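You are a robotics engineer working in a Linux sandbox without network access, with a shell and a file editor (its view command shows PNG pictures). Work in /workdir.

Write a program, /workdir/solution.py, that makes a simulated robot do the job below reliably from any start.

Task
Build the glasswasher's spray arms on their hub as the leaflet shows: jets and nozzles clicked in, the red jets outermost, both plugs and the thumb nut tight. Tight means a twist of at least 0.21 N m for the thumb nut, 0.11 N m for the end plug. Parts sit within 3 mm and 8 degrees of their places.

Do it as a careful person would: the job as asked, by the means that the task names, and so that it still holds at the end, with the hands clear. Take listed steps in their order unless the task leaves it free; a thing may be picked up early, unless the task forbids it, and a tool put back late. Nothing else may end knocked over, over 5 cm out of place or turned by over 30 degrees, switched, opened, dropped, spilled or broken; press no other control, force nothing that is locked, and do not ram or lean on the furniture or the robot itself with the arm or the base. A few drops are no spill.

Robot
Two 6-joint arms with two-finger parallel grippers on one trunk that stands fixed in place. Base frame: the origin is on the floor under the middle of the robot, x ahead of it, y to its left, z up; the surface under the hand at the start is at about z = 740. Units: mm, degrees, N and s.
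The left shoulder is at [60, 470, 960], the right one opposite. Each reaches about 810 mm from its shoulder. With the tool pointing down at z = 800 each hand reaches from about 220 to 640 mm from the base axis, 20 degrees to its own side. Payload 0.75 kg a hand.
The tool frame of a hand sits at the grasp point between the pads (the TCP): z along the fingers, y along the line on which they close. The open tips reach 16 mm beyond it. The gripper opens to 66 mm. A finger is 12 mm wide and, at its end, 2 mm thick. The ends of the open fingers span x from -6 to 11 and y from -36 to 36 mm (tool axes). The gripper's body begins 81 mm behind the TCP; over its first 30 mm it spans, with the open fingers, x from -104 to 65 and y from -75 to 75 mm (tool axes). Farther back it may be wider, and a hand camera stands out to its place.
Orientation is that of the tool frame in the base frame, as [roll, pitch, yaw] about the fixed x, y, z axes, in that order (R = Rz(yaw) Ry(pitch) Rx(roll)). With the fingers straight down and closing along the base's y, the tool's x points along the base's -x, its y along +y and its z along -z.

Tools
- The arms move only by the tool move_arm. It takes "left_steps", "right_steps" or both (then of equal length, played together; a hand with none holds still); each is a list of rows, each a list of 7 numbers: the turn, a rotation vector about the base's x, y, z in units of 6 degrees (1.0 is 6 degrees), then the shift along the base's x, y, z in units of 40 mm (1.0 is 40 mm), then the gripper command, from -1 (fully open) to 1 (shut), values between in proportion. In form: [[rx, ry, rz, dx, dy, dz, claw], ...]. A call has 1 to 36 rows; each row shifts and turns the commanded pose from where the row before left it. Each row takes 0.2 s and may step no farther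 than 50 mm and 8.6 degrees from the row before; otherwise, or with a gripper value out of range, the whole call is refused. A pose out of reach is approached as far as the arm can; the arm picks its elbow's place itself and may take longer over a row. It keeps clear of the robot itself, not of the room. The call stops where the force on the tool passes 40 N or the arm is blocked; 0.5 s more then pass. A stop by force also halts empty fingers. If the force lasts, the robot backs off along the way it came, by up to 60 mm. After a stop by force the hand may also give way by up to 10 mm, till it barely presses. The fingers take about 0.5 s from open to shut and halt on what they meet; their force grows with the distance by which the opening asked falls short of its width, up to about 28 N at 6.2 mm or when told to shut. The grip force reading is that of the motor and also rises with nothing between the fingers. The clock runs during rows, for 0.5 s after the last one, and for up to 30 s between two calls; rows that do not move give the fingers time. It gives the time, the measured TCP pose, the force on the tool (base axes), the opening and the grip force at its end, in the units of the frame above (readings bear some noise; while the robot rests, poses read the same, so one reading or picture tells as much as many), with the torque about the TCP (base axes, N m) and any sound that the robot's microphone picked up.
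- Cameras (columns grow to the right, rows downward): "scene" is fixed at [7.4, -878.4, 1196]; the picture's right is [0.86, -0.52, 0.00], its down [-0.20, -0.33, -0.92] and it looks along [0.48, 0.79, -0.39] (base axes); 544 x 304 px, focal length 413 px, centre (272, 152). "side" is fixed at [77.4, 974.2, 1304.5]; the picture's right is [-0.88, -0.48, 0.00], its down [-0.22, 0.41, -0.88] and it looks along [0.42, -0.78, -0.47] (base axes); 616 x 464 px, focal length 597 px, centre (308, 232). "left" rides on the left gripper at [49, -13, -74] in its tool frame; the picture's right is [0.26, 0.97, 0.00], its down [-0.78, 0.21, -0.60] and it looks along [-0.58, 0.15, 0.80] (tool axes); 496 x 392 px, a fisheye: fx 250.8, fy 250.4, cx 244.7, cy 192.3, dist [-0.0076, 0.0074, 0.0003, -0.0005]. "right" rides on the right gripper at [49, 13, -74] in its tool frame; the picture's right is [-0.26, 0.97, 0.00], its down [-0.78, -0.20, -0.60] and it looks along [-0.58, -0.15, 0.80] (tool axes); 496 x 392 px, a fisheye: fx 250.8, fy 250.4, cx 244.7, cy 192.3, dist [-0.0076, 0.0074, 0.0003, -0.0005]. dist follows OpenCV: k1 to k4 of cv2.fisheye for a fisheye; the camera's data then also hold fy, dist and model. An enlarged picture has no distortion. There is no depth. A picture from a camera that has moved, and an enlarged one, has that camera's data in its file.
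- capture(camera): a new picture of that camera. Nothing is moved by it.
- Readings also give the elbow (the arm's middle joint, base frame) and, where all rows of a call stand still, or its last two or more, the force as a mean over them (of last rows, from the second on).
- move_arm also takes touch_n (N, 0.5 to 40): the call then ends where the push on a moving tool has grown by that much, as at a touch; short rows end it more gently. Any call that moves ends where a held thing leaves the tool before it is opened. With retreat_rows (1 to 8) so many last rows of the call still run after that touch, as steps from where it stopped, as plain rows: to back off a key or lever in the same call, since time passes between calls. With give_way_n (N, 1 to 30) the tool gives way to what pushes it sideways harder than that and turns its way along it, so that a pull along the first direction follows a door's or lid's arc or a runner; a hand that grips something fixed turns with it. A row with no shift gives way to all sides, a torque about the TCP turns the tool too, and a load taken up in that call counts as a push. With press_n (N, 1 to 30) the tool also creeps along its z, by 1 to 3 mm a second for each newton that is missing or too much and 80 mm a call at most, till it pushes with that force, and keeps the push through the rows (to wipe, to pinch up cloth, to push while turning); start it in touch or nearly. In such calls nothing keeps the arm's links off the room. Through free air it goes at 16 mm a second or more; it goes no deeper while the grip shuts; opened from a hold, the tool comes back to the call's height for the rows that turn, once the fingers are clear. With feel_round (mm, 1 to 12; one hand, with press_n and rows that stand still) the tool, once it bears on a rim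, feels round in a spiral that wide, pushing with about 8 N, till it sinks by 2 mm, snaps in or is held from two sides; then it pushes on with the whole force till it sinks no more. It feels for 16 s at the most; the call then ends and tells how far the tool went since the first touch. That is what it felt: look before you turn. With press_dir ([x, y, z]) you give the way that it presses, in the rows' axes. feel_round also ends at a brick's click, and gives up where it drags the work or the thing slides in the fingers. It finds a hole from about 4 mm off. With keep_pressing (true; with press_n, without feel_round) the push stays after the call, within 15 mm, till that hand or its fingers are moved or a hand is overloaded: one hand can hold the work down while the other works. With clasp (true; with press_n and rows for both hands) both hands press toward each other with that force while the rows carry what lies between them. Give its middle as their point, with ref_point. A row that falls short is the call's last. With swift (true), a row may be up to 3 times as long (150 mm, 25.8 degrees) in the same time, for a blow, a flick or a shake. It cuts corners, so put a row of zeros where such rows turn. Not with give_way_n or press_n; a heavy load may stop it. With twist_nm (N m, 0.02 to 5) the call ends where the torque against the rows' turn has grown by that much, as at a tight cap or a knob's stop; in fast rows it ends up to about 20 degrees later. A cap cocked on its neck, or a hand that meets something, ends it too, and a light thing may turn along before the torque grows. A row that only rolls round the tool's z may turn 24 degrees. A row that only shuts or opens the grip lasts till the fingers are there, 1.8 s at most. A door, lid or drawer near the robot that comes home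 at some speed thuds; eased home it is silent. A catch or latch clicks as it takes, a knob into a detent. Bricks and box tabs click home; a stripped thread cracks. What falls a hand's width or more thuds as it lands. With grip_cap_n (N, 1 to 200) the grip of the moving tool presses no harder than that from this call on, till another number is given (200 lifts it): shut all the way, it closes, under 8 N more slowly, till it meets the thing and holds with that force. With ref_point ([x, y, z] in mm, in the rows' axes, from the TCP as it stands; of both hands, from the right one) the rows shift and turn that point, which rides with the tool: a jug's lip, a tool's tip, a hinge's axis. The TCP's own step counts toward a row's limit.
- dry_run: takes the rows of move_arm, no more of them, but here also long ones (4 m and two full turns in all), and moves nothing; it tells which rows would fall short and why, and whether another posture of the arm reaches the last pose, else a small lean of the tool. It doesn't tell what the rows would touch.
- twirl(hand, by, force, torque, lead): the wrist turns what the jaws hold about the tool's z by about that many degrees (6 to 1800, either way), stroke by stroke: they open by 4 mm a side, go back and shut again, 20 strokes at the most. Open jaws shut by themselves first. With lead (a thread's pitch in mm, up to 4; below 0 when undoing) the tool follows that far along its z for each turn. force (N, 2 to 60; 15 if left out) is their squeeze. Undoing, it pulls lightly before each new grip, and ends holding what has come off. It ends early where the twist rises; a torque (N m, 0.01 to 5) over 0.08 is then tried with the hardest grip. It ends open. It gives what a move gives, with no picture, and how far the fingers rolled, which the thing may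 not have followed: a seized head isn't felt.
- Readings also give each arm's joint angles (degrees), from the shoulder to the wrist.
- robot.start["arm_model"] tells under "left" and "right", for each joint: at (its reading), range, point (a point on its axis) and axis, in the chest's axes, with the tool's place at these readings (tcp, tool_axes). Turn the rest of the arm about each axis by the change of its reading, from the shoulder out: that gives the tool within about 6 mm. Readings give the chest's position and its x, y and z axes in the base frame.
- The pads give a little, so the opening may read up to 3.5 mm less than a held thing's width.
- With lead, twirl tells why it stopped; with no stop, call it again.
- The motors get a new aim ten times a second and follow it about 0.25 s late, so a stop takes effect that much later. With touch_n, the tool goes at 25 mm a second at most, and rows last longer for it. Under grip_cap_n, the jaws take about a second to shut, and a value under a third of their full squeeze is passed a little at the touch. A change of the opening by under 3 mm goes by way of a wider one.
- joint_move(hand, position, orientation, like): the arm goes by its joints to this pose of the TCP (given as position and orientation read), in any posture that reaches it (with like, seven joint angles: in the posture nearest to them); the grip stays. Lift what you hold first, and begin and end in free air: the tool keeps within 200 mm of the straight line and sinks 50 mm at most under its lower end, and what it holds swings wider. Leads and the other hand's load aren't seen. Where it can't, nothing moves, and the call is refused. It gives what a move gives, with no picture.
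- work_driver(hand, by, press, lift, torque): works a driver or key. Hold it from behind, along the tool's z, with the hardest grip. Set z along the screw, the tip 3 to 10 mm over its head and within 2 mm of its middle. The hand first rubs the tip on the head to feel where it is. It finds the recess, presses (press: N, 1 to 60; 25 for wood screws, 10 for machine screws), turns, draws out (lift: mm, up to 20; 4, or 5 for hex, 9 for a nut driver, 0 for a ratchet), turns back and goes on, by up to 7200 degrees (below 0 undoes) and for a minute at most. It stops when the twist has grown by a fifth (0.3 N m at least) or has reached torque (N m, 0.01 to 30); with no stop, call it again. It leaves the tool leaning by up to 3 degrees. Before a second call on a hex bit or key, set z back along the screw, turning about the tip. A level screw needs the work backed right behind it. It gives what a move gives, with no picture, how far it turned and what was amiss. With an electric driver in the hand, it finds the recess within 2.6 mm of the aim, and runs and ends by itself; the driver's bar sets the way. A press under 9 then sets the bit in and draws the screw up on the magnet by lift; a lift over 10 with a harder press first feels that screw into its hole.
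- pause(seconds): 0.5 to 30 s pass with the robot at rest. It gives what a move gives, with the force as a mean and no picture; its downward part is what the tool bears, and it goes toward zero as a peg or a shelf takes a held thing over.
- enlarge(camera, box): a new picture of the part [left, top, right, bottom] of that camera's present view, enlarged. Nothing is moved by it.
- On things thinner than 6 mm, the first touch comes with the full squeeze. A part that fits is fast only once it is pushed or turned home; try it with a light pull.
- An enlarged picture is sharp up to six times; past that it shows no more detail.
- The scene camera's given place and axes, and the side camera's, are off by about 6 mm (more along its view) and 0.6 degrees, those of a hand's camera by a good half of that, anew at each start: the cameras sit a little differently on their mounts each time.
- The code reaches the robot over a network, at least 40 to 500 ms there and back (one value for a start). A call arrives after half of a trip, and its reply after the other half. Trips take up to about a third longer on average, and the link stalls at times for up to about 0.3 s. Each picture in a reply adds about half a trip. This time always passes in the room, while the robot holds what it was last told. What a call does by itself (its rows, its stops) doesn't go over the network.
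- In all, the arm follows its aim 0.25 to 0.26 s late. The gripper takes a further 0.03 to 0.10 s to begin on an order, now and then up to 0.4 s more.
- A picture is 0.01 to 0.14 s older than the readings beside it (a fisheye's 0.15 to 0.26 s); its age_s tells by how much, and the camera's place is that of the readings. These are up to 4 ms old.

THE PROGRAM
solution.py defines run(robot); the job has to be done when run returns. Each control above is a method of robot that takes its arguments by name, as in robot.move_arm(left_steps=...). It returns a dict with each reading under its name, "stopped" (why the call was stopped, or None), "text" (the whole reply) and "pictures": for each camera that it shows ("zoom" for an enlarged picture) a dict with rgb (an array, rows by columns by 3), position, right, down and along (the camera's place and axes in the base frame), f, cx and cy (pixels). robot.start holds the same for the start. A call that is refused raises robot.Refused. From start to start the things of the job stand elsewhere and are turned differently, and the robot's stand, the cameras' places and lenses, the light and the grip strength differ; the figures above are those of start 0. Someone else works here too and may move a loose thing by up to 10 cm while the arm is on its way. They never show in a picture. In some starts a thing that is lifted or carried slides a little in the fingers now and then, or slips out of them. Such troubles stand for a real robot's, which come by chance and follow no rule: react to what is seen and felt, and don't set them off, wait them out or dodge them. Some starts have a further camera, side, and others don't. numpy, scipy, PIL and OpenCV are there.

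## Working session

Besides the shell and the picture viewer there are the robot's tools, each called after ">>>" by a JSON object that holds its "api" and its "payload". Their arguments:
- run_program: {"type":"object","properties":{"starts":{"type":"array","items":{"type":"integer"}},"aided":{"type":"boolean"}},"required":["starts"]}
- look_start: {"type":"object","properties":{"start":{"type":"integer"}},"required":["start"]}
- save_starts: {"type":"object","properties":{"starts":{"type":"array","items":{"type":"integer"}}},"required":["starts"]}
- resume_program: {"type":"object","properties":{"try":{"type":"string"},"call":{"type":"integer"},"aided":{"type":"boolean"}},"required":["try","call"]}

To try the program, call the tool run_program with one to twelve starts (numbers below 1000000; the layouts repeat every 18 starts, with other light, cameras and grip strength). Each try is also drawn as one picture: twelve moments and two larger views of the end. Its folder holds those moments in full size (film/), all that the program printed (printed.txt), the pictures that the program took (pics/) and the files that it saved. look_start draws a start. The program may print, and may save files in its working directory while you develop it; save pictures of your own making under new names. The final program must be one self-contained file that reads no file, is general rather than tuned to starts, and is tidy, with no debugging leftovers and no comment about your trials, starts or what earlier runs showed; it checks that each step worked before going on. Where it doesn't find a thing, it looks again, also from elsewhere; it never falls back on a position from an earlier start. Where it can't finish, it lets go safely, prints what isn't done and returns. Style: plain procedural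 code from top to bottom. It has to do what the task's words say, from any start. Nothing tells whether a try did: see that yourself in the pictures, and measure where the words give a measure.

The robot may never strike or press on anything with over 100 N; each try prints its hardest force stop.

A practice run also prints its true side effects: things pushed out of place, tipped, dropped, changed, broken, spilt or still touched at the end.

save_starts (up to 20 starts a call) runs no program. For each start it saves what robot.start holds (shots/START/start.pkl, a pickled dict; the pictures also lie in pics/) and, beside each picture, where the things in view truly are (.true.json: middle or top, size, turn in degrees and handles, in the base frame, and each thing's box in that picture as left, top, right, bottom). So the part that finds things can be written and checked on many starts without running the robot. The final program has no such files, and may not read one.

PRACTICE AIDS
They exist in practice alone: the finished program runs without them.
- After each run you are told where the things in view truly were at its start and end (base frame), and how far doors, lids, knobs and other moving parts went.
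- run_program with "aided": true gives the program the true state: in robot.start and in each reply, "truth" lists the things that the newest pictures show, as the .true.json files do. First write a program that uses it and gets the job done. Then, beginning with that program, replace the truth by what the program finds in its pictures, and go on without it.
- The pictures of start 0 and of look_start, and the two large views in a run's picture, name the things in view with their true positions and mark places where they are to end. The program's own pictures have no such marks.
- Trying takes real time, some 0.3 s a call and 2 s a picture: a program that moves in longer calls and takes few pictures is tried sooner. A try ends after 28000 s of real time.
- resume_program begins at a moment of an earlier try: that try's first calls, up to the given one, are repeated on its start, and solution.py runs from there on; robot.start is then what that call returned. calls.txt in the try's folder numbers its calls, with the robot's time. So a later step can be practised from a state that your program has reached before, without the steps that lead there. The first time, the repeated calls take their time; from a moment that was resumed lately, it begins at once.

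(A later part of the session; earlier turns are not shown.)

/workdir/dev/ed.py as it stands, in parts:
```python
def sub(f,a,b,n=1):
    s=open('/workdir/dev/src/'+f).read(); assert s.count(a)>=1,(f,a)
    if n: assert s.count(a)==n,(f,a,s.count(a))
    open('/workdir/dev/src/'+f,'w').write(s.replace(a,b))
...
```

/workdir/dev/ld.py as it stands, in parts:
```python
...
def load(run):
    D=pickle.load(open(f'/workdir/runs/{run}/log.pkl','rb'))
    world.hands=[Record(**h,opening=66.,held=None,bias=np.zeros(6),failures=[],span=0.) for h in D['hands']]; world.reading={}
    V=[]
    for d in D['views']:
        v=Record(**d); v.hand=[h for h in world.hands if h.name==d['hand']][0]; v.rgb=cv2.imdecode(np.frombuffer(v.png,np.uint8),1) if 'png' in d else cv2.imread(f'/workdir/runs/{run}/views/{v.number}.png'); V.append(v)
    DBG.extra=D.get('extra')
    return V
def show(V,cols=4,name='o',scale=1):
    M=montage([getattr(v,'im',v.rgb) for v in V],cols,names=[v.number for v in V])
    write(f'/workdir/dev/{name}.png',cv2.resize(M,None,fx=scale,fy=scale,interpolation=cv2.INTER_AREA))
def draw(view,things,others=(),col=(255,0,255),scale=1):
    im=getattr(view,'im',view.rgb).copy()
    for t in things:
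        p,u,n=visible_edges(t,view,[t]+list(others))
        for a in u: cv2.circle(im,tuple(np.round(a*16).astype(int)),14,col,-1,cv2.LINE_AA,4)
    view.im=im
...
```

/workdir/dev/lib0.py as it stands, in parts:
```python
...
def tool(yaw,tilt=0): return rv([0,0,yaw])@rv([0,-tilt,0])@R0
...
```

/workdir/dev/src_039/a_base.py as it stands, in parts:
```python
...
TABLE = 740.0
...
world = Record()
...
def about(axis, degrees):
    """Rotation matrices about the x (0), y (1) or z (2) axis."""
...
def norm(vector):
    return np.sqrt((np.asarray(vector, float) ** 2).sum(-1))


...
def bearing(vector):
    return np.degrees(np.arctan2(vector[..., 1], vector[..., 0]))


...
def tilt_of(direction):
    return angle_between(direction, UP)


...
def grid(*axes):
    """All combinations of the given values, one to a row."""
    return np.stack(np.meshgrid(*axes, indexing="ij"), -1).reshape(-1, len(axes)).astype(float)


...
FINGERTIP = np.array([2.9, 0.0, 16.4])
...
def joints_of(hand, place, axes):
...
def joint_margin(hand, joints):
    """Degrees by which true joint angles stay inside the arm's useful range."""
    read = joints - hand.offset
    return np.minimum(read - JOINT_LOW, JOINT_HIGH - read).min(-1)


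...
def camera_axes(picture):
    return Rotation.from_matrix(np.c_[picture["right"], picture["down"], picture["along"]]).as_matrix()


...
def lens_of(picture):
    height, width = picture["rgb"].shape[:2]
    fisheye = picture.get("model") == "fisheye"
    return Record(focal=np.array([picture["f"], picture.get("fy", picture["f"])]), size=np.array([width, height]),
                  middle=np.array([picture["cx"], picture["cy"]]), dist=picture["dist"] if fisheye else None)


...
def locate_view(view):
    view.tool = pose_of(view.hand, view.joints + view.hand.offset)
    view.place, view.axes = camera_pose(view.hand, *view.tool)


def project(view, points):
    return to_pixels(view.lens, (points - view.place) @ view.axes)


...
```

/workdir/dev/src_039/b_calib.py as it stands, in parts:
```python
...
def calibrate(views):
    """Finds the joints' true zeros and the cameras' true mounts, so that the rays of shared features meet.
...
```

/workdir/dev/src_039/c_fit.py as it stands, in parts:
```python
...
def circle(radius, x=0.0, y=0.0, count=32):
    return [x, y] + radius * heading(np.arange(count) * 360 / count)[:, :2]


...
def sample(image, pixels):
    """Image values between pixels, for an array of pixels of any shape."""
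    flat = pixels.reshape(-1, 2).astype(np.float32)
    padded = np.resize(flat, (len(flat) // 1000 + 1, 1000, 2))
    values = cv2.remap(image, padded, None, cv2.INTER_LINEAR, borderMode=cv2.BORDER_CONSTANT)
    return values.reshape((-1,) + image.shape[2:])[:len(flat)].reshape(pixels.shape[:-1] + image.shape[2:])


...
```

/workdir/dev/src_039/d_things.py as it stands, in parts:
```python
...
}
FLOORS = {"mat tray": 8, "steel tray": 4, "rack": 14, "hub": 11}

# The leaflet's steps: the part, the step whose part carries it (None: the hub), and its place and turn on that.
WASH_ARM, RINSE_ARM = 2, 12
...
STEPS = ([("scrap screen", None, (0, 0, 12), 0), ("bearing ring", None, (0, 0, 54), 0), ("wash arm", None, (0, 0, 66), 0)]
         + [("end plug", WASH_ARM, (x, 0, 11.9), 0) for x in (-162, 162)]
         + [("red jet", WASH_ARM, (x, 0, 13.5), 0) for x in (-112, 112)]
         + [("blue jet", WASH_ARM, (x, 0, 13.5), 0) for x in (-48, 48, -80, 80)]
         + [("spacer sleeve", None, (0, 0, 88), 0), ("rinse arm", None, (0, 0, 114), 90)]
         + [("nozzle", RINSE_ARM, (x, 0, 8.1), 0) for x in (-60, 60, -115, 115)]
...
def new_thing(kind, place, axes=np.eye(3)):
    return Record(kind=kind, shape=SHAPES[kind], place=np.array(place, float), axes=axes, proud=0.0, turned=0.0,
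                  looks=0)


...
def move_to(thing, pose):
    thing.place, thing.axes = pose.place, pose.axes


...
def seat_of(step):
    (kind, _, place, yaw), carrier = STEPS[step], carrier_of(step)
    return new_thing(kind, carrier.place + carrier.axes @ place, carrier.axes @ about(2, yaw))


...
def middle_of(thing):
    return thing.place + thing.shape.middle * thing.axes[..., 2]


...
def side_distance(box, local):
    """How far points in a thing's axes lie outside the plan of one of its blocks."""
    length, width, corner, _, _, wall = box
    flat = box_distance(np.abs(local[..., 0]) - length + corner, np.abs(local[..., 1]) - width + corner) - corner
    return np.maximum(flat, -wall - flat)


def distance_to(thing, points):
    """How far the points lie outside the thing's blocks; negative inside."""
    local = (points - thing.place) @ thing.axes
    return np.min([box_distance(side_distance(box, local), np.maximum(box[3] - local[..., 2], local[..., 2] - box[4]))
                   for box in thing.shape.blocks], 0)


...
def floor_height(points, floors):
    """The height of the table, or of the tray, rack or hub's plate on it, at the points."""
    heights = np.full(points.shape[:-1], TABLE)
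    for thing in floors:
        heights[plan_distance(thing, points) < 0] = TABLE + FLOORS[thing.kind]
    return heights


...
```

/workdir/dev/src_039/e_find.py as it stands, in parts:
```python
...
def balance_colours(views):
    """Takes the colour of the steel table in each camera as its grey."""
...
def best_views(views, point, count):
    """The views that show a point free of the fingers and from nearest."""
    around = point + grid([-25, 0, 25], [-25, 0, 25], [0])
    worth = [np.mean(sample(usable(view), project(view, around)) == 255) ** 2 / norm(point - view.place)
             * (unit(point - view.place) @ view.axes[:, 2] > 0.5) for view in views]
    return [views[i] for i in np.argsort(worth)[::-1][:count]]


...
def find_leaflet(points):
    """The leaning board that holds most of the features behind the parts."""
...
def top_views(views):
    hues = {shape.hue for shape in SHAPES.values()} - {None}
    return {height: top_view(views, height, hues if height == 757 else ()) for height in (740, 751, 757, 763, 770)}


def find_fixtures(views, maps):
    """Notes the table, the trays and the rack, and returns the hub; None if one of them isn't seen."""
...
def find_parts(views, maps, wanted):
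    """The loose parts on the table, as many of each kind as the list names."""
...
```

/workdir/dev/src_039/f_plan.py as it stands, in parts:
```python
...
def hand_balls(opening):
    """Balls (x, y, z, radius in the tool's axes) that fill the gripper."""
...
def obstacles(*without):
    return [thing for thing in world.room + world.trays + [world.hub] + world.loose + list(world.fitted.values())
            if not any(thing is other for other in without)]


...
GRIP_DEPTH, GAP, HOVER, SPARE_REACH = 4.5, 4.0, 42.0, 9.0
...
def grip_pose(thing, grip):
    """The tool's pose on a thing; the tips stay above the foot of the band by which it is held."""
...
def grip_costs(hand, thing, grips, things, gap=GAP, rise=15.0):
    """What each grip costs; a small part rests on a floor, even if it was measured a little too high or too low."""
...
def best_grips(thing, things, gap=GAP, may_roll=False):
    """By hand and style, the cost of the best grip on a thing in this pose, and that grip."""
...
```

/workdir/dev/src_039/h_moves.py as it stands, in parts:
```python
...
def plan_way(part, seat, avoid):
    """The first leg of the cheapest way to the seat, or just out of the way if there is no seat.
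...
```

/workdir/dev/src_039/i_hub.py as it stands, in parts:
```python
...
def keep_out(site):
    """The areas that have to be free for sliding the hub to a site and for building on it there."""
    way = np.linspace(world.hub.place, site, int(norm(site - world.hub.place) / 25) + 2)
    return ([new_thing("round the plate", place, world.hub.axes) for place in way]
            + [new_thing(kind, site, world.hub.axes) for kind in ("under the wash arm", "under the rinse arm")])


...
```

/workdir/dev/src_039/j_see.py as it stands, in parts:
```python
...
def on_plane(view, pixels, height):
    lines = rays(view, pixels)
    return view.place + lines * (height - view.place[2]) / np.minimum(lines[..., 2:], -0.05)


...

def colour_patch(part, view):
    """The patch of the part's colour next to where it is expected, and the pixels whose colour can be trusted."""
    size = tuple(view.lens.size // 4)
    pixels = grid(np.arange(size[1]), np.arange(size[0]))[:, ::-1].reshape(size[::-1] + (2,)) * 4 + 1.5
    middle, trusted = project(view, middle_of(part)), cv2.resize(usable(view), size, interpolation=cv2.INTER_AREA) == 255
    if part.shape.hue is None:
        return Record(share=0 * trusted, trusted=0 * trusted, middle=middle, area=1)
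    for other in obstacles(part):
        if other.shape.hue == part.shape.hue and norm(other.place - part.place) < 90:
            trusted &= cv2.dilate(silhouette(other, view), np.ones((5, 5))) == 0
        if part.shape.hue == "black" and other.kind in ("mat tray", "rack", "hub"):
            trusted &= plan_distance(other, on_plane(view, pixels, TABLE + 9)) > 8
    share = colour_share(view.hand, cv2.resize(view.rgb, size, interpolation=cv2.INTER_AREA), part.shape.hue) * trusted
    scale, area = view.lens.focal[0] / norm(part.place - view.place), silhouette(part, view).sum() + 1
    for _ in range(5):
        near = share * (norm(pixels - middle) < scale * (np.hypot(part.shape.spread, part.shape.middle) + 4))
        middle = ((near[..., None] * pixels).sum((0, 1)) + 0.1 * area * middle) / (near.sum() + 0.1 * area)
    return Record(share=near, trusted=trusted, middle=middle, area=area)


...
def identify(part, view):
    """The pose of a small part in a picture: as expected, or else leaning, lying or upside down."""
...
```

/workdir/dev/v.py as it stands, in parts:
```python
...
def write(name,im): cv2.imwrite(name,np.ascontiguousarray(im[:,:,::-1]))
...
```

```bash
cd /workdir && cat >> dev/ld.py <<'E'

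import json
def clean(run):
    "views of a clean run, by picture number; the calibration and first survey are done anew"
    load('sv0'); D=f'/workdir/runs/{run}/pics/'; V={}
    world.hub,world.loose,world.fitted,world.done,world.missed,world.setbacks,world.last_held=None,[],{},set(),[],[],{}
    for f in sorted(os.listdir(D),key=lambda f:int(f.split('_')[0])):
        n,cam=f[:-4].split('_')[:2]
        if not f.endswith('png') or cam not in('left','right','zoom') or n=='000': continue
        p=json.load(open(D+f[:-3]+'json')); p['rgb']=cv2.imread(D+f)[:,:,::-1].copy(); p['position']=np.array(p['position'])
        v=Record(rgb=p['rgb'],lens=lens_of(p),opening=66.,number=int(n),pic=p,cam=cam); V[int(n)]=v
        if cam!='zoom': assign(v,world.hands[cam=='right'])
    for h in world.hands: h.lens=next(v.lens for v in V.values() if v.cam==h.name); h.offset=np.zeros(6); h.mount=h.given_mount
    first=[v for v in V.values() if v.cam!='zoom'][:22]
    world.leaflet=find_leaflet(calibrate(first)); world.room=[new_thing("ground",[0,0,TABLE]),new_thing("crossbar",[60,0,TABLE]),world.leaflet]
    balance_colours(first)
    for v in V.values():
        if v.cam!='zoom': locate_view(v)
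    return V,first
def assign(v,h,opening=None):
    axes=camera_axes(v.pic)@h.given_mount[1].T; v.hand=h; v.joints=joints_of(h,v.pic['position']-axes@h.given_mount[0],axes); locate_view(v)
    if opening is not None: v.opening=opening
    for k in('usable','field'): vars(v).pop(k,None)
    return v
E
cat > dev/t_108.py <<'E'
exec(open('/workdir/dev/ld.py').read())
V,first=clean('040_start108')
print([h.grey for h in world.hands])
maps=top_views(first); world.hub=find_fixtures(first,maps); print(world.hub.place,world.table.place)
P=find_parts(first,maps,[k for k,*_ in STEPS])
for p in P: print(p.kind,p.place)
# colour of the washer
for v in best_views(first,np.array([339,149,748.]),5):
    px=project(v,np.array([339,149,748.])+np.c_[circle(10,count=12),np.zeros(12)]); c=np.median(sample(v.rgb,px),0); print(v.number,v.hand.name,c,cv2.cvtColor((c/v.hand.grey).astype(np.float32)[None,None],cv2.COLOR_RGB2HSV)[0,0]*[1,100,100])
m=np.dstack([maps[757][25],maps[757][42],maps[757][2]]); write('/workdir/dev/o.png',(np.clip(m,0,1)*255).astype(np.uint8)[::-1,::-1])
E
time python3 dev/t_108.py 2>&1 | cut -c1-220
```

```text
calibration 4651 1596 [ 0.6  0.1 -0.1 -1.8  0.6  2.8 -3.1  2.3 -1.1  0.2 -0.1  0.  -0.8  0.1  0.1  2.1  0.4 -2.2  2.4  0.6 -3.1  0.2 -0.3 -0. ] [0.9 1.6 1.9 0.4 2.  3.  3.1 4.  4.8 0.5 0.5 3.  0.8 1.6 2.6 0.4 2.7 3.  3.8
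[array([194., 189., 170.], dtype=float32), array([139., 141., 128.], dtype=float32)]
outline table 0.79 [554.  52. 740.]
outline mat tray 0.81 [508. 374. 740.]
outline steel tray 0.72 [ 460. -280.  742.]
outline rack 0.82 [ 396. -280.  741.]
outline hub 0.76 [500. 114. 741.]
[499.7 112.7 738.7] [554.  52. 740.]
outline wash arm 0.72 [506. 304. 748.]
   support 0.86
outline rinse arm 0.77 [508. 380. 747.]
   support 0.88
outline scrap screen 0.56 [ 548.  -278.   742.7]
   support 0.61
spots thumb nut [8.4 3.4] [array([ 266., -388.]), array([ 680., -118.])]
spots spacer sleeve [5.6 0. ] [array([342., 474.]), array([342., 610.])]
spots thrust washer [2.8 2.6] [array([ 244., -432.]), array([ 662., -556.])]
spots red jet [8.5 8.4 0.8] [array([ 478., -470.]), array([ 582., -114.])]
spots blue jet [8.3 8.2 7.8 7.4 0.9] [array([320.,   4.]), array([328., -10.])]
spots nozzle [9.5 8.6 7.9 7.8 2.3] [array([ 686., -120.]), array([ 676., -128.])]
outline bearing ring 0.79 [692. 558. 739.]
   support 0.8
spots end plug [7.1 6.7 3.2] [array([ 412., -118.]), array([ 396., -352.])]
wash arm [506.9 304.5 746.5]
rinse arm [508.7 379.5 746.1]
scrap screen [ 548.5 -277.5  740.6]
thumb nut [ 266. -388.  740.]
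spacer sleeve [342. 474. 748.]
thrust washer [ 244. -432.  740.]
red jet [ 596. -106.  740.]
red jet [ 478. -470.  740.]
blue jet [578. -60. 740.]
blue jet [320. -78. 740.]
blue jet [274.  36. 740.]
blue jet [320.   4. 740.]
nozzle [ 578. -384.  744.]
nozzle [ 690. -220.  740.]
nozzle [ 388. -446.  740.]
nozzle [ 686. -120.  740.]
bearing ring [692.1 558.7 739.4]
end plug [ 520. -436.  740.]
end plug [ 412. -118.  740.]
24 left [255.  189.5  95. ] [ 35.2  57.5 131.4]
35 left [255.  245.5 193. ] [ 54.8  13.6 131.4]
16 left [254.  200.  145.5] [ 26.8  34.6 130.9]
43 left [255.  247.  186.5] [ 57.9  16.5 131.4]
5 left [254.5 185.  101.5] [ 32.   54.5 131.2]
real	0m18.583s
user	0m18.163s
sys	0m1.108s
```

View /workdir/dev/o.png

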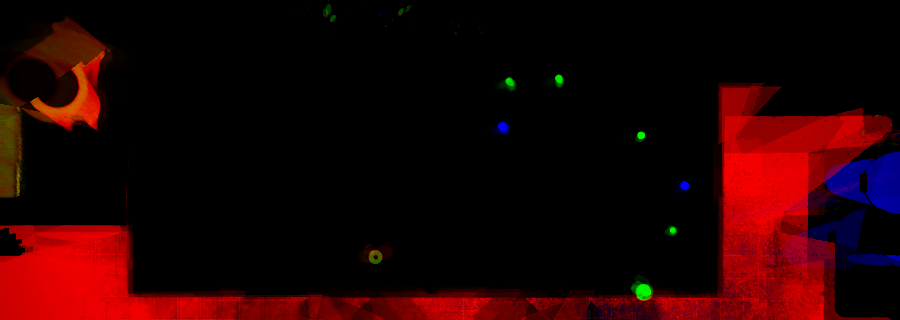

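```bash
cd /workdir && cat > dev/t_rep.py <<'E'
exec(open('/workdir/dev/ld.py').read())
import sys
def scene(run,n):
    f=f'/tmp/sc_{run}_{n}.pkl'
    V,first=clean(run)
    C=[v for v in V.values() if v.cam!='zoom' and v.number<n][-22:]
    maps=top_views(first); world.hub=find_fixtures(first,maps)
    return V,C
def which(v,point):
    "the hand whose fingers match the picture"
    best=[]
    for h in world.hands:
        assign(v,h,44); m=joint_margin(h,v.joints+h.offset); tip=v.tool[0]+v.tool[1]@[0,0,55]
        best.append((norm(tip-point)+100*(m<-6),h.name,h))
    return assign(v,min(best,key=lambda b:b[0])[2],44)
E
cat > dev/t_102.py <<'E'
exec(open('/workdir/dev/t_rep.py').read())
_log=log
def log(*a): pass
V,C=scene('040_start102',2000)
world.hub.place[:2]=[380,159]; world.hub.axes=about(2,-95)
print([ (t.kind,t.place) for t in world.trays])
N=[n for n,v in V.items() if v.cam=='zoom' and n>=855]
part=None; S=[]
for n in N:
    v=V[n]; assign(v,world.hands[1],44); p=on_plane(v,v.lens.size/2,748)
    if part is None: part=new_thing('nozzle',p*[1,1,0]+[0,0,740]); world.loose=[part]
    which(v,part.place); r=identify(part,v); a=v.tool[1]
    print(n,v.hand.name,'tool tilt %.0f'%tilt_of(-a[:,2]),'j',v.joints.round(),'mid',middle_of(r),'tilt %.0f dir %.0f'%(tilt_of(r.axes[:,2]),bearing(r.axes[:,2])),'sup %.2f ov %.2f'%(r.support,r.overlap))
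    if r.support>.33: move_to(part,r)
E
time python3 dev/t_102.py 2>&1 | cut -c1-220
```

```text
[('mat tray', array([513.1, 463. , 741.4])), ('steel tray', array([ 464.7, -186. ,  740. ])), ('rack', array([ 398.9, -185.5,  744.3]))]
855 left tool tilt 4 j [-68.  70.  33.   4.  82. -82.] mid [292.5 -57.9 741.6] tilt 91 dir -44 sup 0.76 ov 0.93
858 right tool tilt 45 j [  37.   56.   77.   54.   66. -129.] mid [291.3 -50.9 746. ] tilt 91 dir -44 sup 0.69 ov 0.67
865 right tool tilt 38 j [40. 53. 80. 48. 61. 57.] mid [292.7 -52.4 744.7] tilt 90 dir -44 sup 0.86 ov 0.88
872 right tool tilt 45 j [  38.   55.   78.   54.   65. -128.] mid [291.5 -51.8 746.1] tilt 90 dir -44 sup 0.61 ov 0.59
879 right tool tilt 38 j [40. 52. 80. 48. 61. 57.] mid [293.  -52.4 745.1] tilt 90 dir -44 sup 0.86 ov 0.88
889 right tool tilt 45 j [  38.   55.   78.   54.   65. -128.] mid [291.5 -52.  746.2] tilt 90 dir -44 sup 0.00 ov 0.50
892 left tool tilt 7 j [-67.  60.  53.   3.  64.  72.] mid [292.8 -52.2 745.8] tilt 91 dir -45 sup 0.70 ov 0.83
895 right tool tilt 46 j [  37.   57.   75.   53.   69. -124.] mid [288.  -48.8 745.4] tilt 115 dir 134 sup 0.36 ov 0.63
899 left tool tilt 20 j [-66.  50.  75.  -2.  38.  77.] mid [292.8 -52.3 746. ] tilt 90 dir -44 sup 0.70 ov 0.80
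902 right tool tilt 45 j [  37.   56.   76.   53.   68. -125.] mid [288.4 -48.6 745.6] tilt 112 dir 128 sup 0.37 ov 0.64
905 left tool tilt 20 j [-66.  50.  75.  -2.  38.  77.] mid [292.9 -52.1 746.2] tilt 91 dir -44 sup 0.71 ov 0.80
909 right tool tilt 45 j [  38.   56.   76.   53.   67. -126.] mid [288.2 -48.8 745.4] tilt 113 dir 131 sup 0.36 ov 0.65
911 right tool tilt 45 j [  35.   54.   75.   51.   71. -124.] mid [288.3 -48.6 745.1] tilt 114 dir 131 sup 0.46 ov 0.74
918 right tool tilt 15 j [63. 40. 93. -4. 33. 23.] mid [293.4 -51.4 745.5] tilt 91 dir -44 sup 0.71 ov 0.86
925 left tool tilt 6 j [ -68.   62.   47.    7.   69. -113.] mid [292.6 -49.4 745.5] tilt 91 dir -43 sup 0.67 ov 0.92
934 right tool tilt 39 j [40. 55. 75. 47. 65. 60.] mid [293.  -52.2 744.8] tilt 90 dir -44 sup 0.84 ov 0.87
941 right tool tilt 45 j [  38.   56.   75.   53.   68. -125.] mid [290.7 -50.9 746.4] tilt 106 dir 131 sup 0.46 ov 0.69
944 left tool tilt 7 j [-68.  62.  49.   6.  68.  67.] mid [293.1 -51.8 745.4] tilt 91 dir -44 sup 0.71 ov 0.87
947 right tool tilt 46 j [  37.   57.   74.   52.   69. -124.] mid [291.5 -51.3 746.5] tilt 109 dir 134 sup 0.55 ov 0.68
951 left tool tilt 18 j [-66.  51.  71.   1.  42.  77.] mid [293.  -52.1 745.8] tilt 91 dir -44 sup 0.70 ov 0.80
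954 right tool tilt 46 j [  37.   57.   75.   53.   68. -125.] mid [291.  -51.2 746.4] tilt 108 dir 131 sup 0.55 ov 0.68
957 left tool tilt 20 j [-66.  50.  74.  -0.  39.  79.] mid [293.1 -52.1 745.8] tilt 91 dir -44 sup 0.71 ov 0.81
real	0m32.682s
user	0m51.765s
sys	0m0.644s
```

```bash
cd /workdir && cat > dev/t_109.py <<'E'
exec(open('/workdir/dev/t_rep.py').read())
def log(*a): pass
V,C=scene('040_start109',2000)
print([ (t.kind,t.place) for t in world.trays])
N=[n for n,v in V.items() if v.cam=='zoom' and n>=543]
part=new_thing('blue jet',[366,-259,744]); world.loose=[part]
for n in N:
    v=V[n]
    assign(v,world.hands[1],48); r=identify(part,v); a=v.tool[1]
    print(n,v.hand.name,'tool tilt %.0f'%tilt_of(-a[:,2]),'j',v.joints.round(),'mid',middle_of(r),'tilt %.0f dir %.0f'%(tilt_of(r.axes[:,2]),bearing(r.axes[:,2])),'sup %.2f ov %.2f'%(r.support,r.overlap))
    if r.support>.33: move_to(part,r)
E
time python3 dev/t_109.py 2>&1 | cut -c1-220; sed -n 815,870p runs/040_start102/calls.txt | awk '{printf "%s:%s%s ",$1,$2,substr($4,1,1)}'
```

```text
[('mat tray', array([544.3, 336.1, 740.4])), ('steel tray', array([ 516. , -336.2,  739.9])), ('rack', array([ 447.1, -333. ,  746.9]))]
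543 right tool tilt 43 j [ 59.  30. 128. -89.  36. 149.] mid [ 370.8 -261.2  755.7] tilt 142 dir 170 sup 0.41 ov 0.87
546 right tool tilt 15 j [  41.   26.  116.  -20.   27. -115.] mid [ 365.2 -261.5  758.2] tilt 179 dir 146 sup 0.59 ov 0.79
548 right tool tilt 44 j [ 62.  34. 121. -73.  45. 144.] mid [ 369.7 -262.2  756.6] tilt 149 dir 160 sup 0.40 ov 0.87
556 right tool tilt 39 j [  51.   27.  133. -107.   26.  149.] mid [ 373.6 -259.4  755.9] tilt 146 dir 179 sup 0.47 ov 0.87
558 right tool tilt 27 j [ 50.  28. 118. -51.  30. -82.] mid [ 366.5 -260.4  757.2] tilt 173 dir 15 sup 0.68 ov 0.84
561 right tool tilt 38 j [25. 59. 64. 14. 92. 16.] mid [ 368.6 -259.1  757.4] tilt 180 dir -160 sup 0.61 ov 0.74
563 right tool tilt 32 j [ 56.  35. 108. -44.  48. -79.] mid [ 367.2 -261.1  756.9] tilt 168 dir -40 sup 0.59 ov 0.89
565 right tool tilt 44 j [  53.   28.  136. -120.   32.  146.] mid [ 374.  -258.8  755.7] tilt 150 dir -180 sup 0.56 ov 0.82
567 right tool tilt 31 j [ 52.  29. 120. -60.  31. -70.] mid [ 367.  -260.8  757.1] tilt 172 dir -9 sup 0.62 ov 0.89
570 right tool tilt 37 j [26. 58. 65. 12. 91. 17.] mid [ 368.5 -259.3  757.3] tilt 179 dir -150 sup 0.61 ov 0.74
577 right tool tilt 45 j [  21.   63.   61.   20.   97. -157.] mid [ 346.8 -258.   756. ] tilt 108 dir 162 sup 0.41 ov 0.74
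579 right tool tilt 18 j [ 47.  24. 119. -31.  27.  -0.] mid [ 364.1 -259.4  755.7] tilt 180 dir 110 sup 0.53 ov 0.87
581 right tool tilt 45 j [  18.   58.   70.   26.   89. -152.] mid [ 346.7 -253.6  755.7] tilt 108 dir 162 sup 0.44 ov 0.68
583 right tool tilt 45 j [  16.   58.   64.   25.   94. -151.] mid [ 344.  -256.8  750.7] tilt 69 dir 85 sup 0.00 ov 0.78
622 right tool tilt 37 j [  19.   50.   79.   25.   80. -149.] mid [ 349.2 -255.4  750.2] tilt 82 dir 71 sup 0.00 ov 0.76
624 right tool tilt 4 j [ 34.  29. 108.   4.  39. -54.] mid [ 364.1 -260.3  757.5] tilt 179 dir 42 sup 0.57 ov 0.84
626 right tool tilt 44 j [  20.   59.   67.   22.   92. -155.] mid [ 350.3 -258.5  756.8] tilt 119 dir 166 sup 0.38 ov 0.73
628 right tool tilt 23 j [ 52.  28. 115. -37.  37.   7.] mid [ 364.3 -259.4  755.4] tilt 180 dir 160 sup 0.51 ov 0.86
631 right tool tilt 45 j [  59.   31.  132. -102.   37.  155.] mid [ 367.2 -260.4  756.4] tilt 175 dir -164 sup 0.41 ov 0.80
633 right tool tilt 38 j [  50.   26.  130. -101.   24.  148.] mid [ 364.1 -259.9  758.6] tilt 179 dir 51 sup 0.46 ov 0.86
636 right tool tilt 44 j [  20.   59.   67.   23.   92. -156.] mid [ 346.2 -258.3  752.7] tilt 64 dir 84 sup 0.36 ov 0.80
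638 right tool tilt 27 j [ 53.  42.  92. -23.  64. -32.] mid [ 363.3 -260.2  757.6] tilt 180 dir 41 sup 0.58 ov 0.88
640 right tool tilt 44 j [  17.   56.   73.   27.   87. -151.] mid [ 351.4 -257.5  754.2] tilt 61 dir 73 sup 0.34 ov 0.79
642 right tool tilt 22 j [ 35.  46.  81.   4.  73. -50.] mid [ 364.3 -260.4  762. ] tilt 175 dir 128 sup 0.67 ov 0.78
645 right tool tilt 41 j [ 61.  41. 105. -49.  57. -38.] mid [ 363.  -260.7  757.1] tilt 179 dir -21 sup 0.59 ov 0.87
815:1467.5m 816:1468.4j 817:1470.1m 818:1486.5m 819:1486.7e 820:1488.4m 821:1489.2m 822:1490.1m 823:1491.2m 824:1492.4m 825:1493.3j 826:1495.0m 827:1510.9m 828:1511.1e 829:1527.3m 830:1533.7m 831:1533.9e 832:1552.4m 833:1558.4m 834:1558.5e 835:1579.2m 836:1585.8m 837:1585.9e 838:1605.7m 839:1611.6m 840:1611.8e 841:1633.4m 842:1639.7m 843:1639.9e 844:1658.9m 845:1664.8m 846:1665.0e 847:1669.1m 848:1669.3e 849:1673.5m 850:1674.6m 851:1675.7m 852:1676.7j 853:1678.4m 854:1692.9m 855:1693.1e 856:1696.8m 857:1698.1m 858:1699.0j 859:1700.7m 860:1716.9m 861:1722.8m 862:1723.0e 863:1726.8m 864:1727.7m 865:1729.0m 866:1730.1m 867:1731.8m 868:1748.8m 869:1753.5m 870:1753.7e 
real	0m40.230s
user	1m6.998s
sys	0m0.584s
```

```bash
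cd /workdir && cat > /tmp/e1.py <<'E'
exec(open('/workdir/dev/ed.py').read())
sub('j_see.py','''def colour_patch(part, view):
    """The patch of the part's colour next to where it is expected, and the pixels whose colour can be trusted."""
    size = tuple(view.lens.size // 4)
    pixels = grid(np.arange(size[1]), np.arange(size[0]))[:, ::-1].reshape(size[::-1] + (2,)) * 4 + 1.5
''','''def coarse_pixels(view):
    """The middles of the cells of a picture at a quarter of its size."""
    columns, rows = view.lens.size // 4
    return grid(np.arange(rows), np.arange(columns))[:, ::-1].reshape(rows, columns, 2) * 4 + 1.5


def behind_rims(part, view):
    """The cells of the picture in which a tray's rim or the rack stands before a small part."""
    pixels, middle = coarse_pixels(view), middle_of(part)
    covered = np.zeros(pixels.shape[:2], bool)
    for height in np.arange(floor_height(middle, world.trays) + 2, TABLE + 17, 1.5):
        points = on_plane(view, pixels, height)
        before = norm((points - view.place)[..., :2]) < norm((middle - view.place)[:2]) - 4
        for tray in world.trays:
            if height < TABLE + RIMS[tray.kind] + 1.5:
                covered |= before & (side_distance(tray.shape.blocks[-1], (points - tray.place) @ tray.axes) < 1.5)
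    return covered


def colour_patch(part, view):
    """The patch of the part's colour next to where it is expected, and the pixels whose colour can be trusted."""
    size, pixels = tuple(view.lens.size // 4), coarse_pixels(view)
''')
sub('d_things.py','''FLOORS = {"mat tray": 8, "steel tray": 4, "rack": 14, "hub": 11}
''','''FLOORS = {"mat tray": 8, "steel tray": 4, "rack": 14, "hub": 11}
RIMS = {"mat tray": 13, "steel tray": 11, "rack": 14}
''')
E
python3 /tmp/e1.py; cat > dev/t_m2.py <<'E'
exec(open('/workdir/dev/t_rep.py').read())
def log(*a): pass
I=[]
def over(v,part):
    m=cv2.resize(np.uint8(behind_rims(part,v)),tuple(v.lens.size),interpolation=cv2.INTER_NEAREST)
    v.im=v.rgb.copy(); cv2.drawContours(v.im,cv2.findContours(m,cv2.RETR_LIST,cv2.CHAIN_APPROX_NONE)[0],-1,(0,255,0),2); draw(v,[part]); I.append(v)
V,C=scene('040_start102',2000)
part=new_thing('nozzle',[0,0,0],about(2,-44)@about(1,90)); part.place=np.array([292.5,-52.2,746])-part.shape.middle*part.axes[:,2]
for n in (858,889,911,947): over(assign(V[n],world.hands[1],44),part)
V,C=scene('040_start109',2000)
part=new_thing('blue jet',[365,-260.5,756.5+11.4],about(0,180))
for n in (543,548,561,565,577,622,631,636): over(assign(V[n],world.hands[1],48),part)
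show(I,4,scale=.6)
E
python3 dev/t_m2.py
```

```text
(no output)
```

View /workdir/dev/o.png

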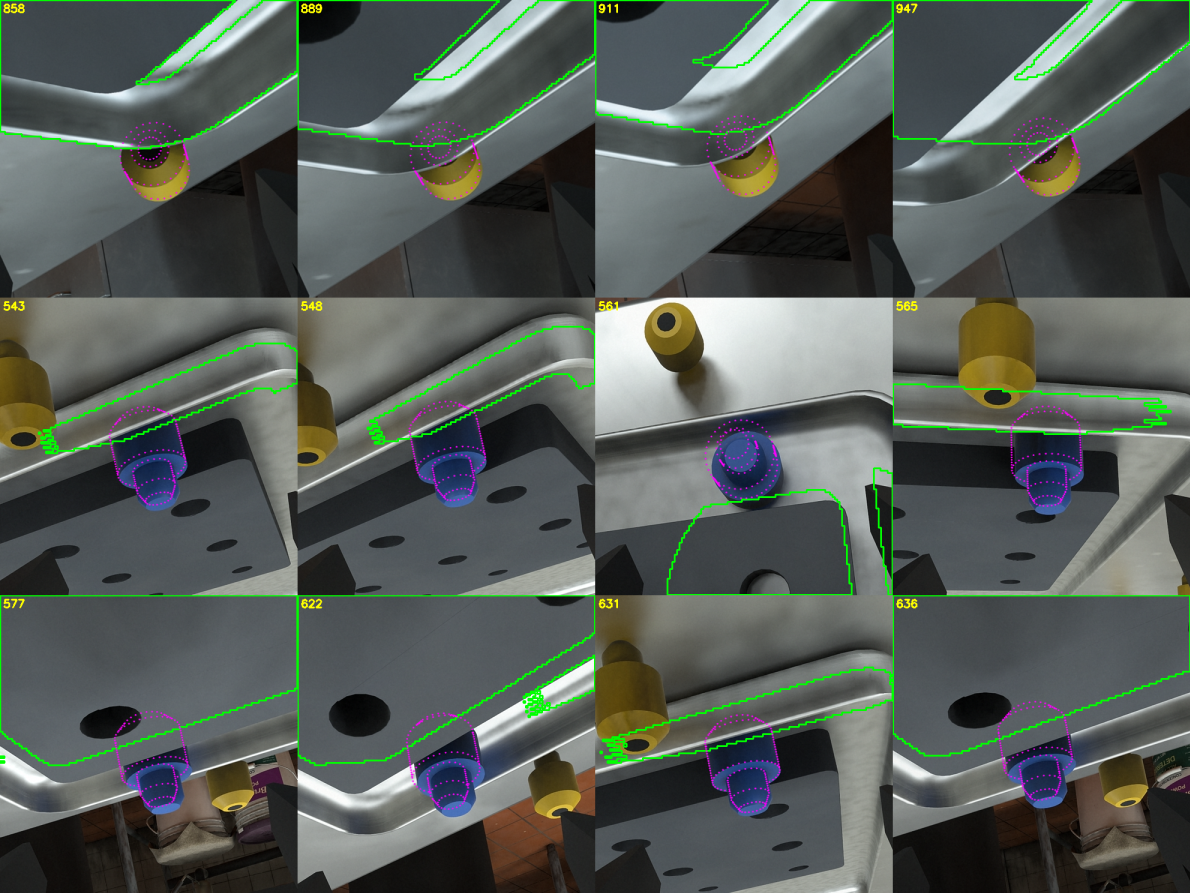

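```bash
cd /workdir && cat > dev/t_c2.py <<'E'
exec(open('/workdir/dev/t_rep.py').read())
def log(*a): pass
def rep(v,part):
    p,a=v.tool; tip=p+a@FINGERTIP; d=(middle_of(part)-tip)@a[:,2]+GRIP_DEPTH
    miss=middle_of(part)-tip-(d-GRIP_DEPTH)*a[:,2]
    P=p+42*a[:,2]; B=hand_balls(part.shape.width+8); X=P+B[:,:3]@a.T; out=[]
    for t in world.trays[1:]+world.room[:1]:
        g=distance_to(t,X)-B[:,3]; out.append('%s fing %.1f body %.1f'%(t.kind,g[:42].min(),g[42:].min()))
    print(v.number,'tilt %.0f'%tilt_of(-a[:,2]),'cam side z %.2f'%a[2,0],'d %.1f'%d,miss,' | '.join(out))
V,C=scene('040_start102',2000)
part=new_thing('nozzle',[0,0,0],about(2,-44)@about(1,90)); part.place=np.array([292.5,-52.2,746])-part.shape.middle*part.axes[:,2]
for n in (858,865,872,879,911,934): rep(assign(V[n],world.hands[1],44),part)
world.loose=[part]; world.hub.place[:2]=[380,159]; world.hub.axes=about(2,-95)
for s in range(16): world.fitted[s]=seat_of(s)
g=best_grips(part,obstacles(part),may_roll=True); e=best_grips(seat_of(16),obstacles(part),3)
for h in (0,1):
    for i in np.argsort(g.costs[h]+e.costs[h])[:5]: print(h,g.grips[h,i],g.costs[h,i].round(2),e.costs[h,i].round(2))
for k in range(4):
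    leg=plan_way(part,seat_of(16),keep_out(world.hub.place)); print(leg.hand.name,leg.grip,leg.cost,leg.goal.place,leg.goal.axes[:,2]); leg.hand.failures.append(grip_pose(part,leg.grip))
V,C=scene('040_start109',2000)
part=new_thing('blue jet',[365,-260.5,756.5+11.4],about(0,180))
for n in (543,548,556,561,565,570,577): rep(assign(V[n],world.hands[1],48),part)
world.loose=[part]; world.hub.place[:2]=[395,54]; world.hub.axes=about(2,-95)
for s in range(10): world.fitted[s]=seat_of(s)
for k in range(6):
    leg=plan_way(part,seat_of(10),keep_out(world.hub.place)); print(leg.hand.name,leg.grip,leg.cost,leg.goal.place,leg.goal.axes[:,2],grip_costs(leg.hand,part,leg.grip[None],obstacles(part))); leg.hand.failures.append(grip_pose(part,leg.grip))
E
python3 dev/t_c2.py
```

```text
858 tilt 45 cam side z -0.71 d 47.1 [-7.6  1.3  6.5] steel tray fing -1.9 body 20.1 | rack fing 10.9 body 9.7 | ground fing -3.5 body 24.0
865 tilt 38 cam side z 0.62 d 45.3 [-2.   5.7  4.2] steel tray fing 1.5 body 18.7 | rack fing 19.0 body 8.3 | ground fing -2.2 body 22.6
872 tilt 45 cam side z -0.70 d 49.2 [-5.9  1.5  5.3] steel tray fing 1.0 body 23.6 | rack fing 14.3 body 13.2 | ground fing -0.7 body 27.5
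879 tilt 38 cam side z 0.61 d 46.4 [-3.1  4.7  4.2] steel tray fing 1.4 body 21.8 | rack fing 19.8 body 11.5 | ground fing -1.3 body 25.8
911 tilt 45 cam side z -0.71 d 80.6 [-5.1  1.2  4.6] steel tray fing 11.7 body 44.9 | rack fing 21.0 body 34.6 | ground fing 21.6 body 48.9
934 tilt 39 cam side z 0.62 d 47.2 [-5.6  0.4  3.6] steel tray fing 1.8 body 20.4 | rack fing 17.6 body 10.0 | ground fing -0.6 body 24.4
0 [-172.5    0.     0.   -12. ] inf inf
0 [-172.5    3.5    0.   -12. ] inf inf
0 [-165.    0.    0.  -12.] inf inf
0 [-165.     3.5    0.   -12. ] inf inf
0 [-157.5    0.     0.   -12. ] inf inf
1 [60.   3.5  0.   0. ] 2.71 10.81
1 [60.  0.  0.  0.] 2.6 11.24
1 [-60.    3.5 180.    0. ] 2.73 11.91
1 [-60.   0. 180.  -6.] 2.97 12.33
1 [-157.5    0.     0.   -12. ] inf inf
right [52.5  0.   0.   0. ] 9.807113514195617 [290. -50. 740.] [0. 0. 1.]
right [-45.   0. 180.   0.] 9.919843313468371 [290. -50. 740.] [0. 0. 1.]
right [-45.   0. 180.   0.] 11.91984331346837 [290. -50. 740.] [0. 0. 1.]
right [52.5  0.   0.   0. ] 11.951916433033464 [290. -50. 740.] [0. 0. 1.]
543 tilt 43 cam side z -0.67 d 43.3 [-3.3 -3.2 -2.8] steel tray fing 5.6 body 80.9 | rack fing 3.9 body 100.4 | ground fing 13.0 body 45.0
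548 tilt 44 cam side z -0.69 d 44.0 [-1.8 -0.4 -1.5] steel tray fing 2.4 body 76.4 | rack fing 2.8 body 97.4 | ground fing 12.6 body 42.3
556 tilt 39 cam side z -0.63 d 38.5 [-2.3 -0.  -1.8] steel tray fing 4.7 body 77.3 | rack fing 0.3 body 91.0 | ground fing 8.7 body 46.7
561 tilt 38 cam side z 0.62 d 45.6 [-0.2 -0.4  0.2] steel tray fing 7.0 body 32.4 | rack fing 1.5 body 21.3 | ground fing 12.4 body 38.2
565 tilt 44 cam side z -0.68 d 42.4 [-2.8  0.2 -2.6] steel tray fing 2.7 body 74.7 | rack fing 2.5 body 92.4 | ground fing 10.9 body 39.9
570 tilt 37 cam side z 0.60 d 45.9 [-0.4  1.1  0.2] steel tray fing 7.2 body 36.4 | rack fing 1.2 body 25.5 | ground fing 12.8 body 42.3
577 tilt 45 cam side z -0.71 d 45.8 [-1.6 -1.5  1.4] steel tray fing 6.9 body 33.3 | rack fing -0.1 body 21.5 | ground fing 11.1 body 38.4
right [142.5   3.5 180.    0. ] 21.36969575143501 [500.  -31.4 749. ] [0. 1. 0.] [4.7]
right [135.    3.5  48.    0. ] 21.58432416405187 [ 368.1 -188.1  749. ] [-0.7  0.7  0. ] [7.]
right [-135.     3.5  180.     0. ] 22.285399150008864 [500.  -31.4 749. ] [0. 1. 0.] [5.8]
right [-135.     3.5   24.     0. ] 22.35536646171858 [500.  -31.4 749. ] [0. 1. 0.] [5.9]
right [135.    3.5 312.    0. ] 22.424718547981595 [ 368.1 -188.1  749. ] [-0.7  0.7  0. ] [7.8]
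right [-127.5    3.5  228.     0. ] 22.86895786373747 [ 368.1 -188.1  749. ] [-0.7  0.7  0. ] [8.4]
```

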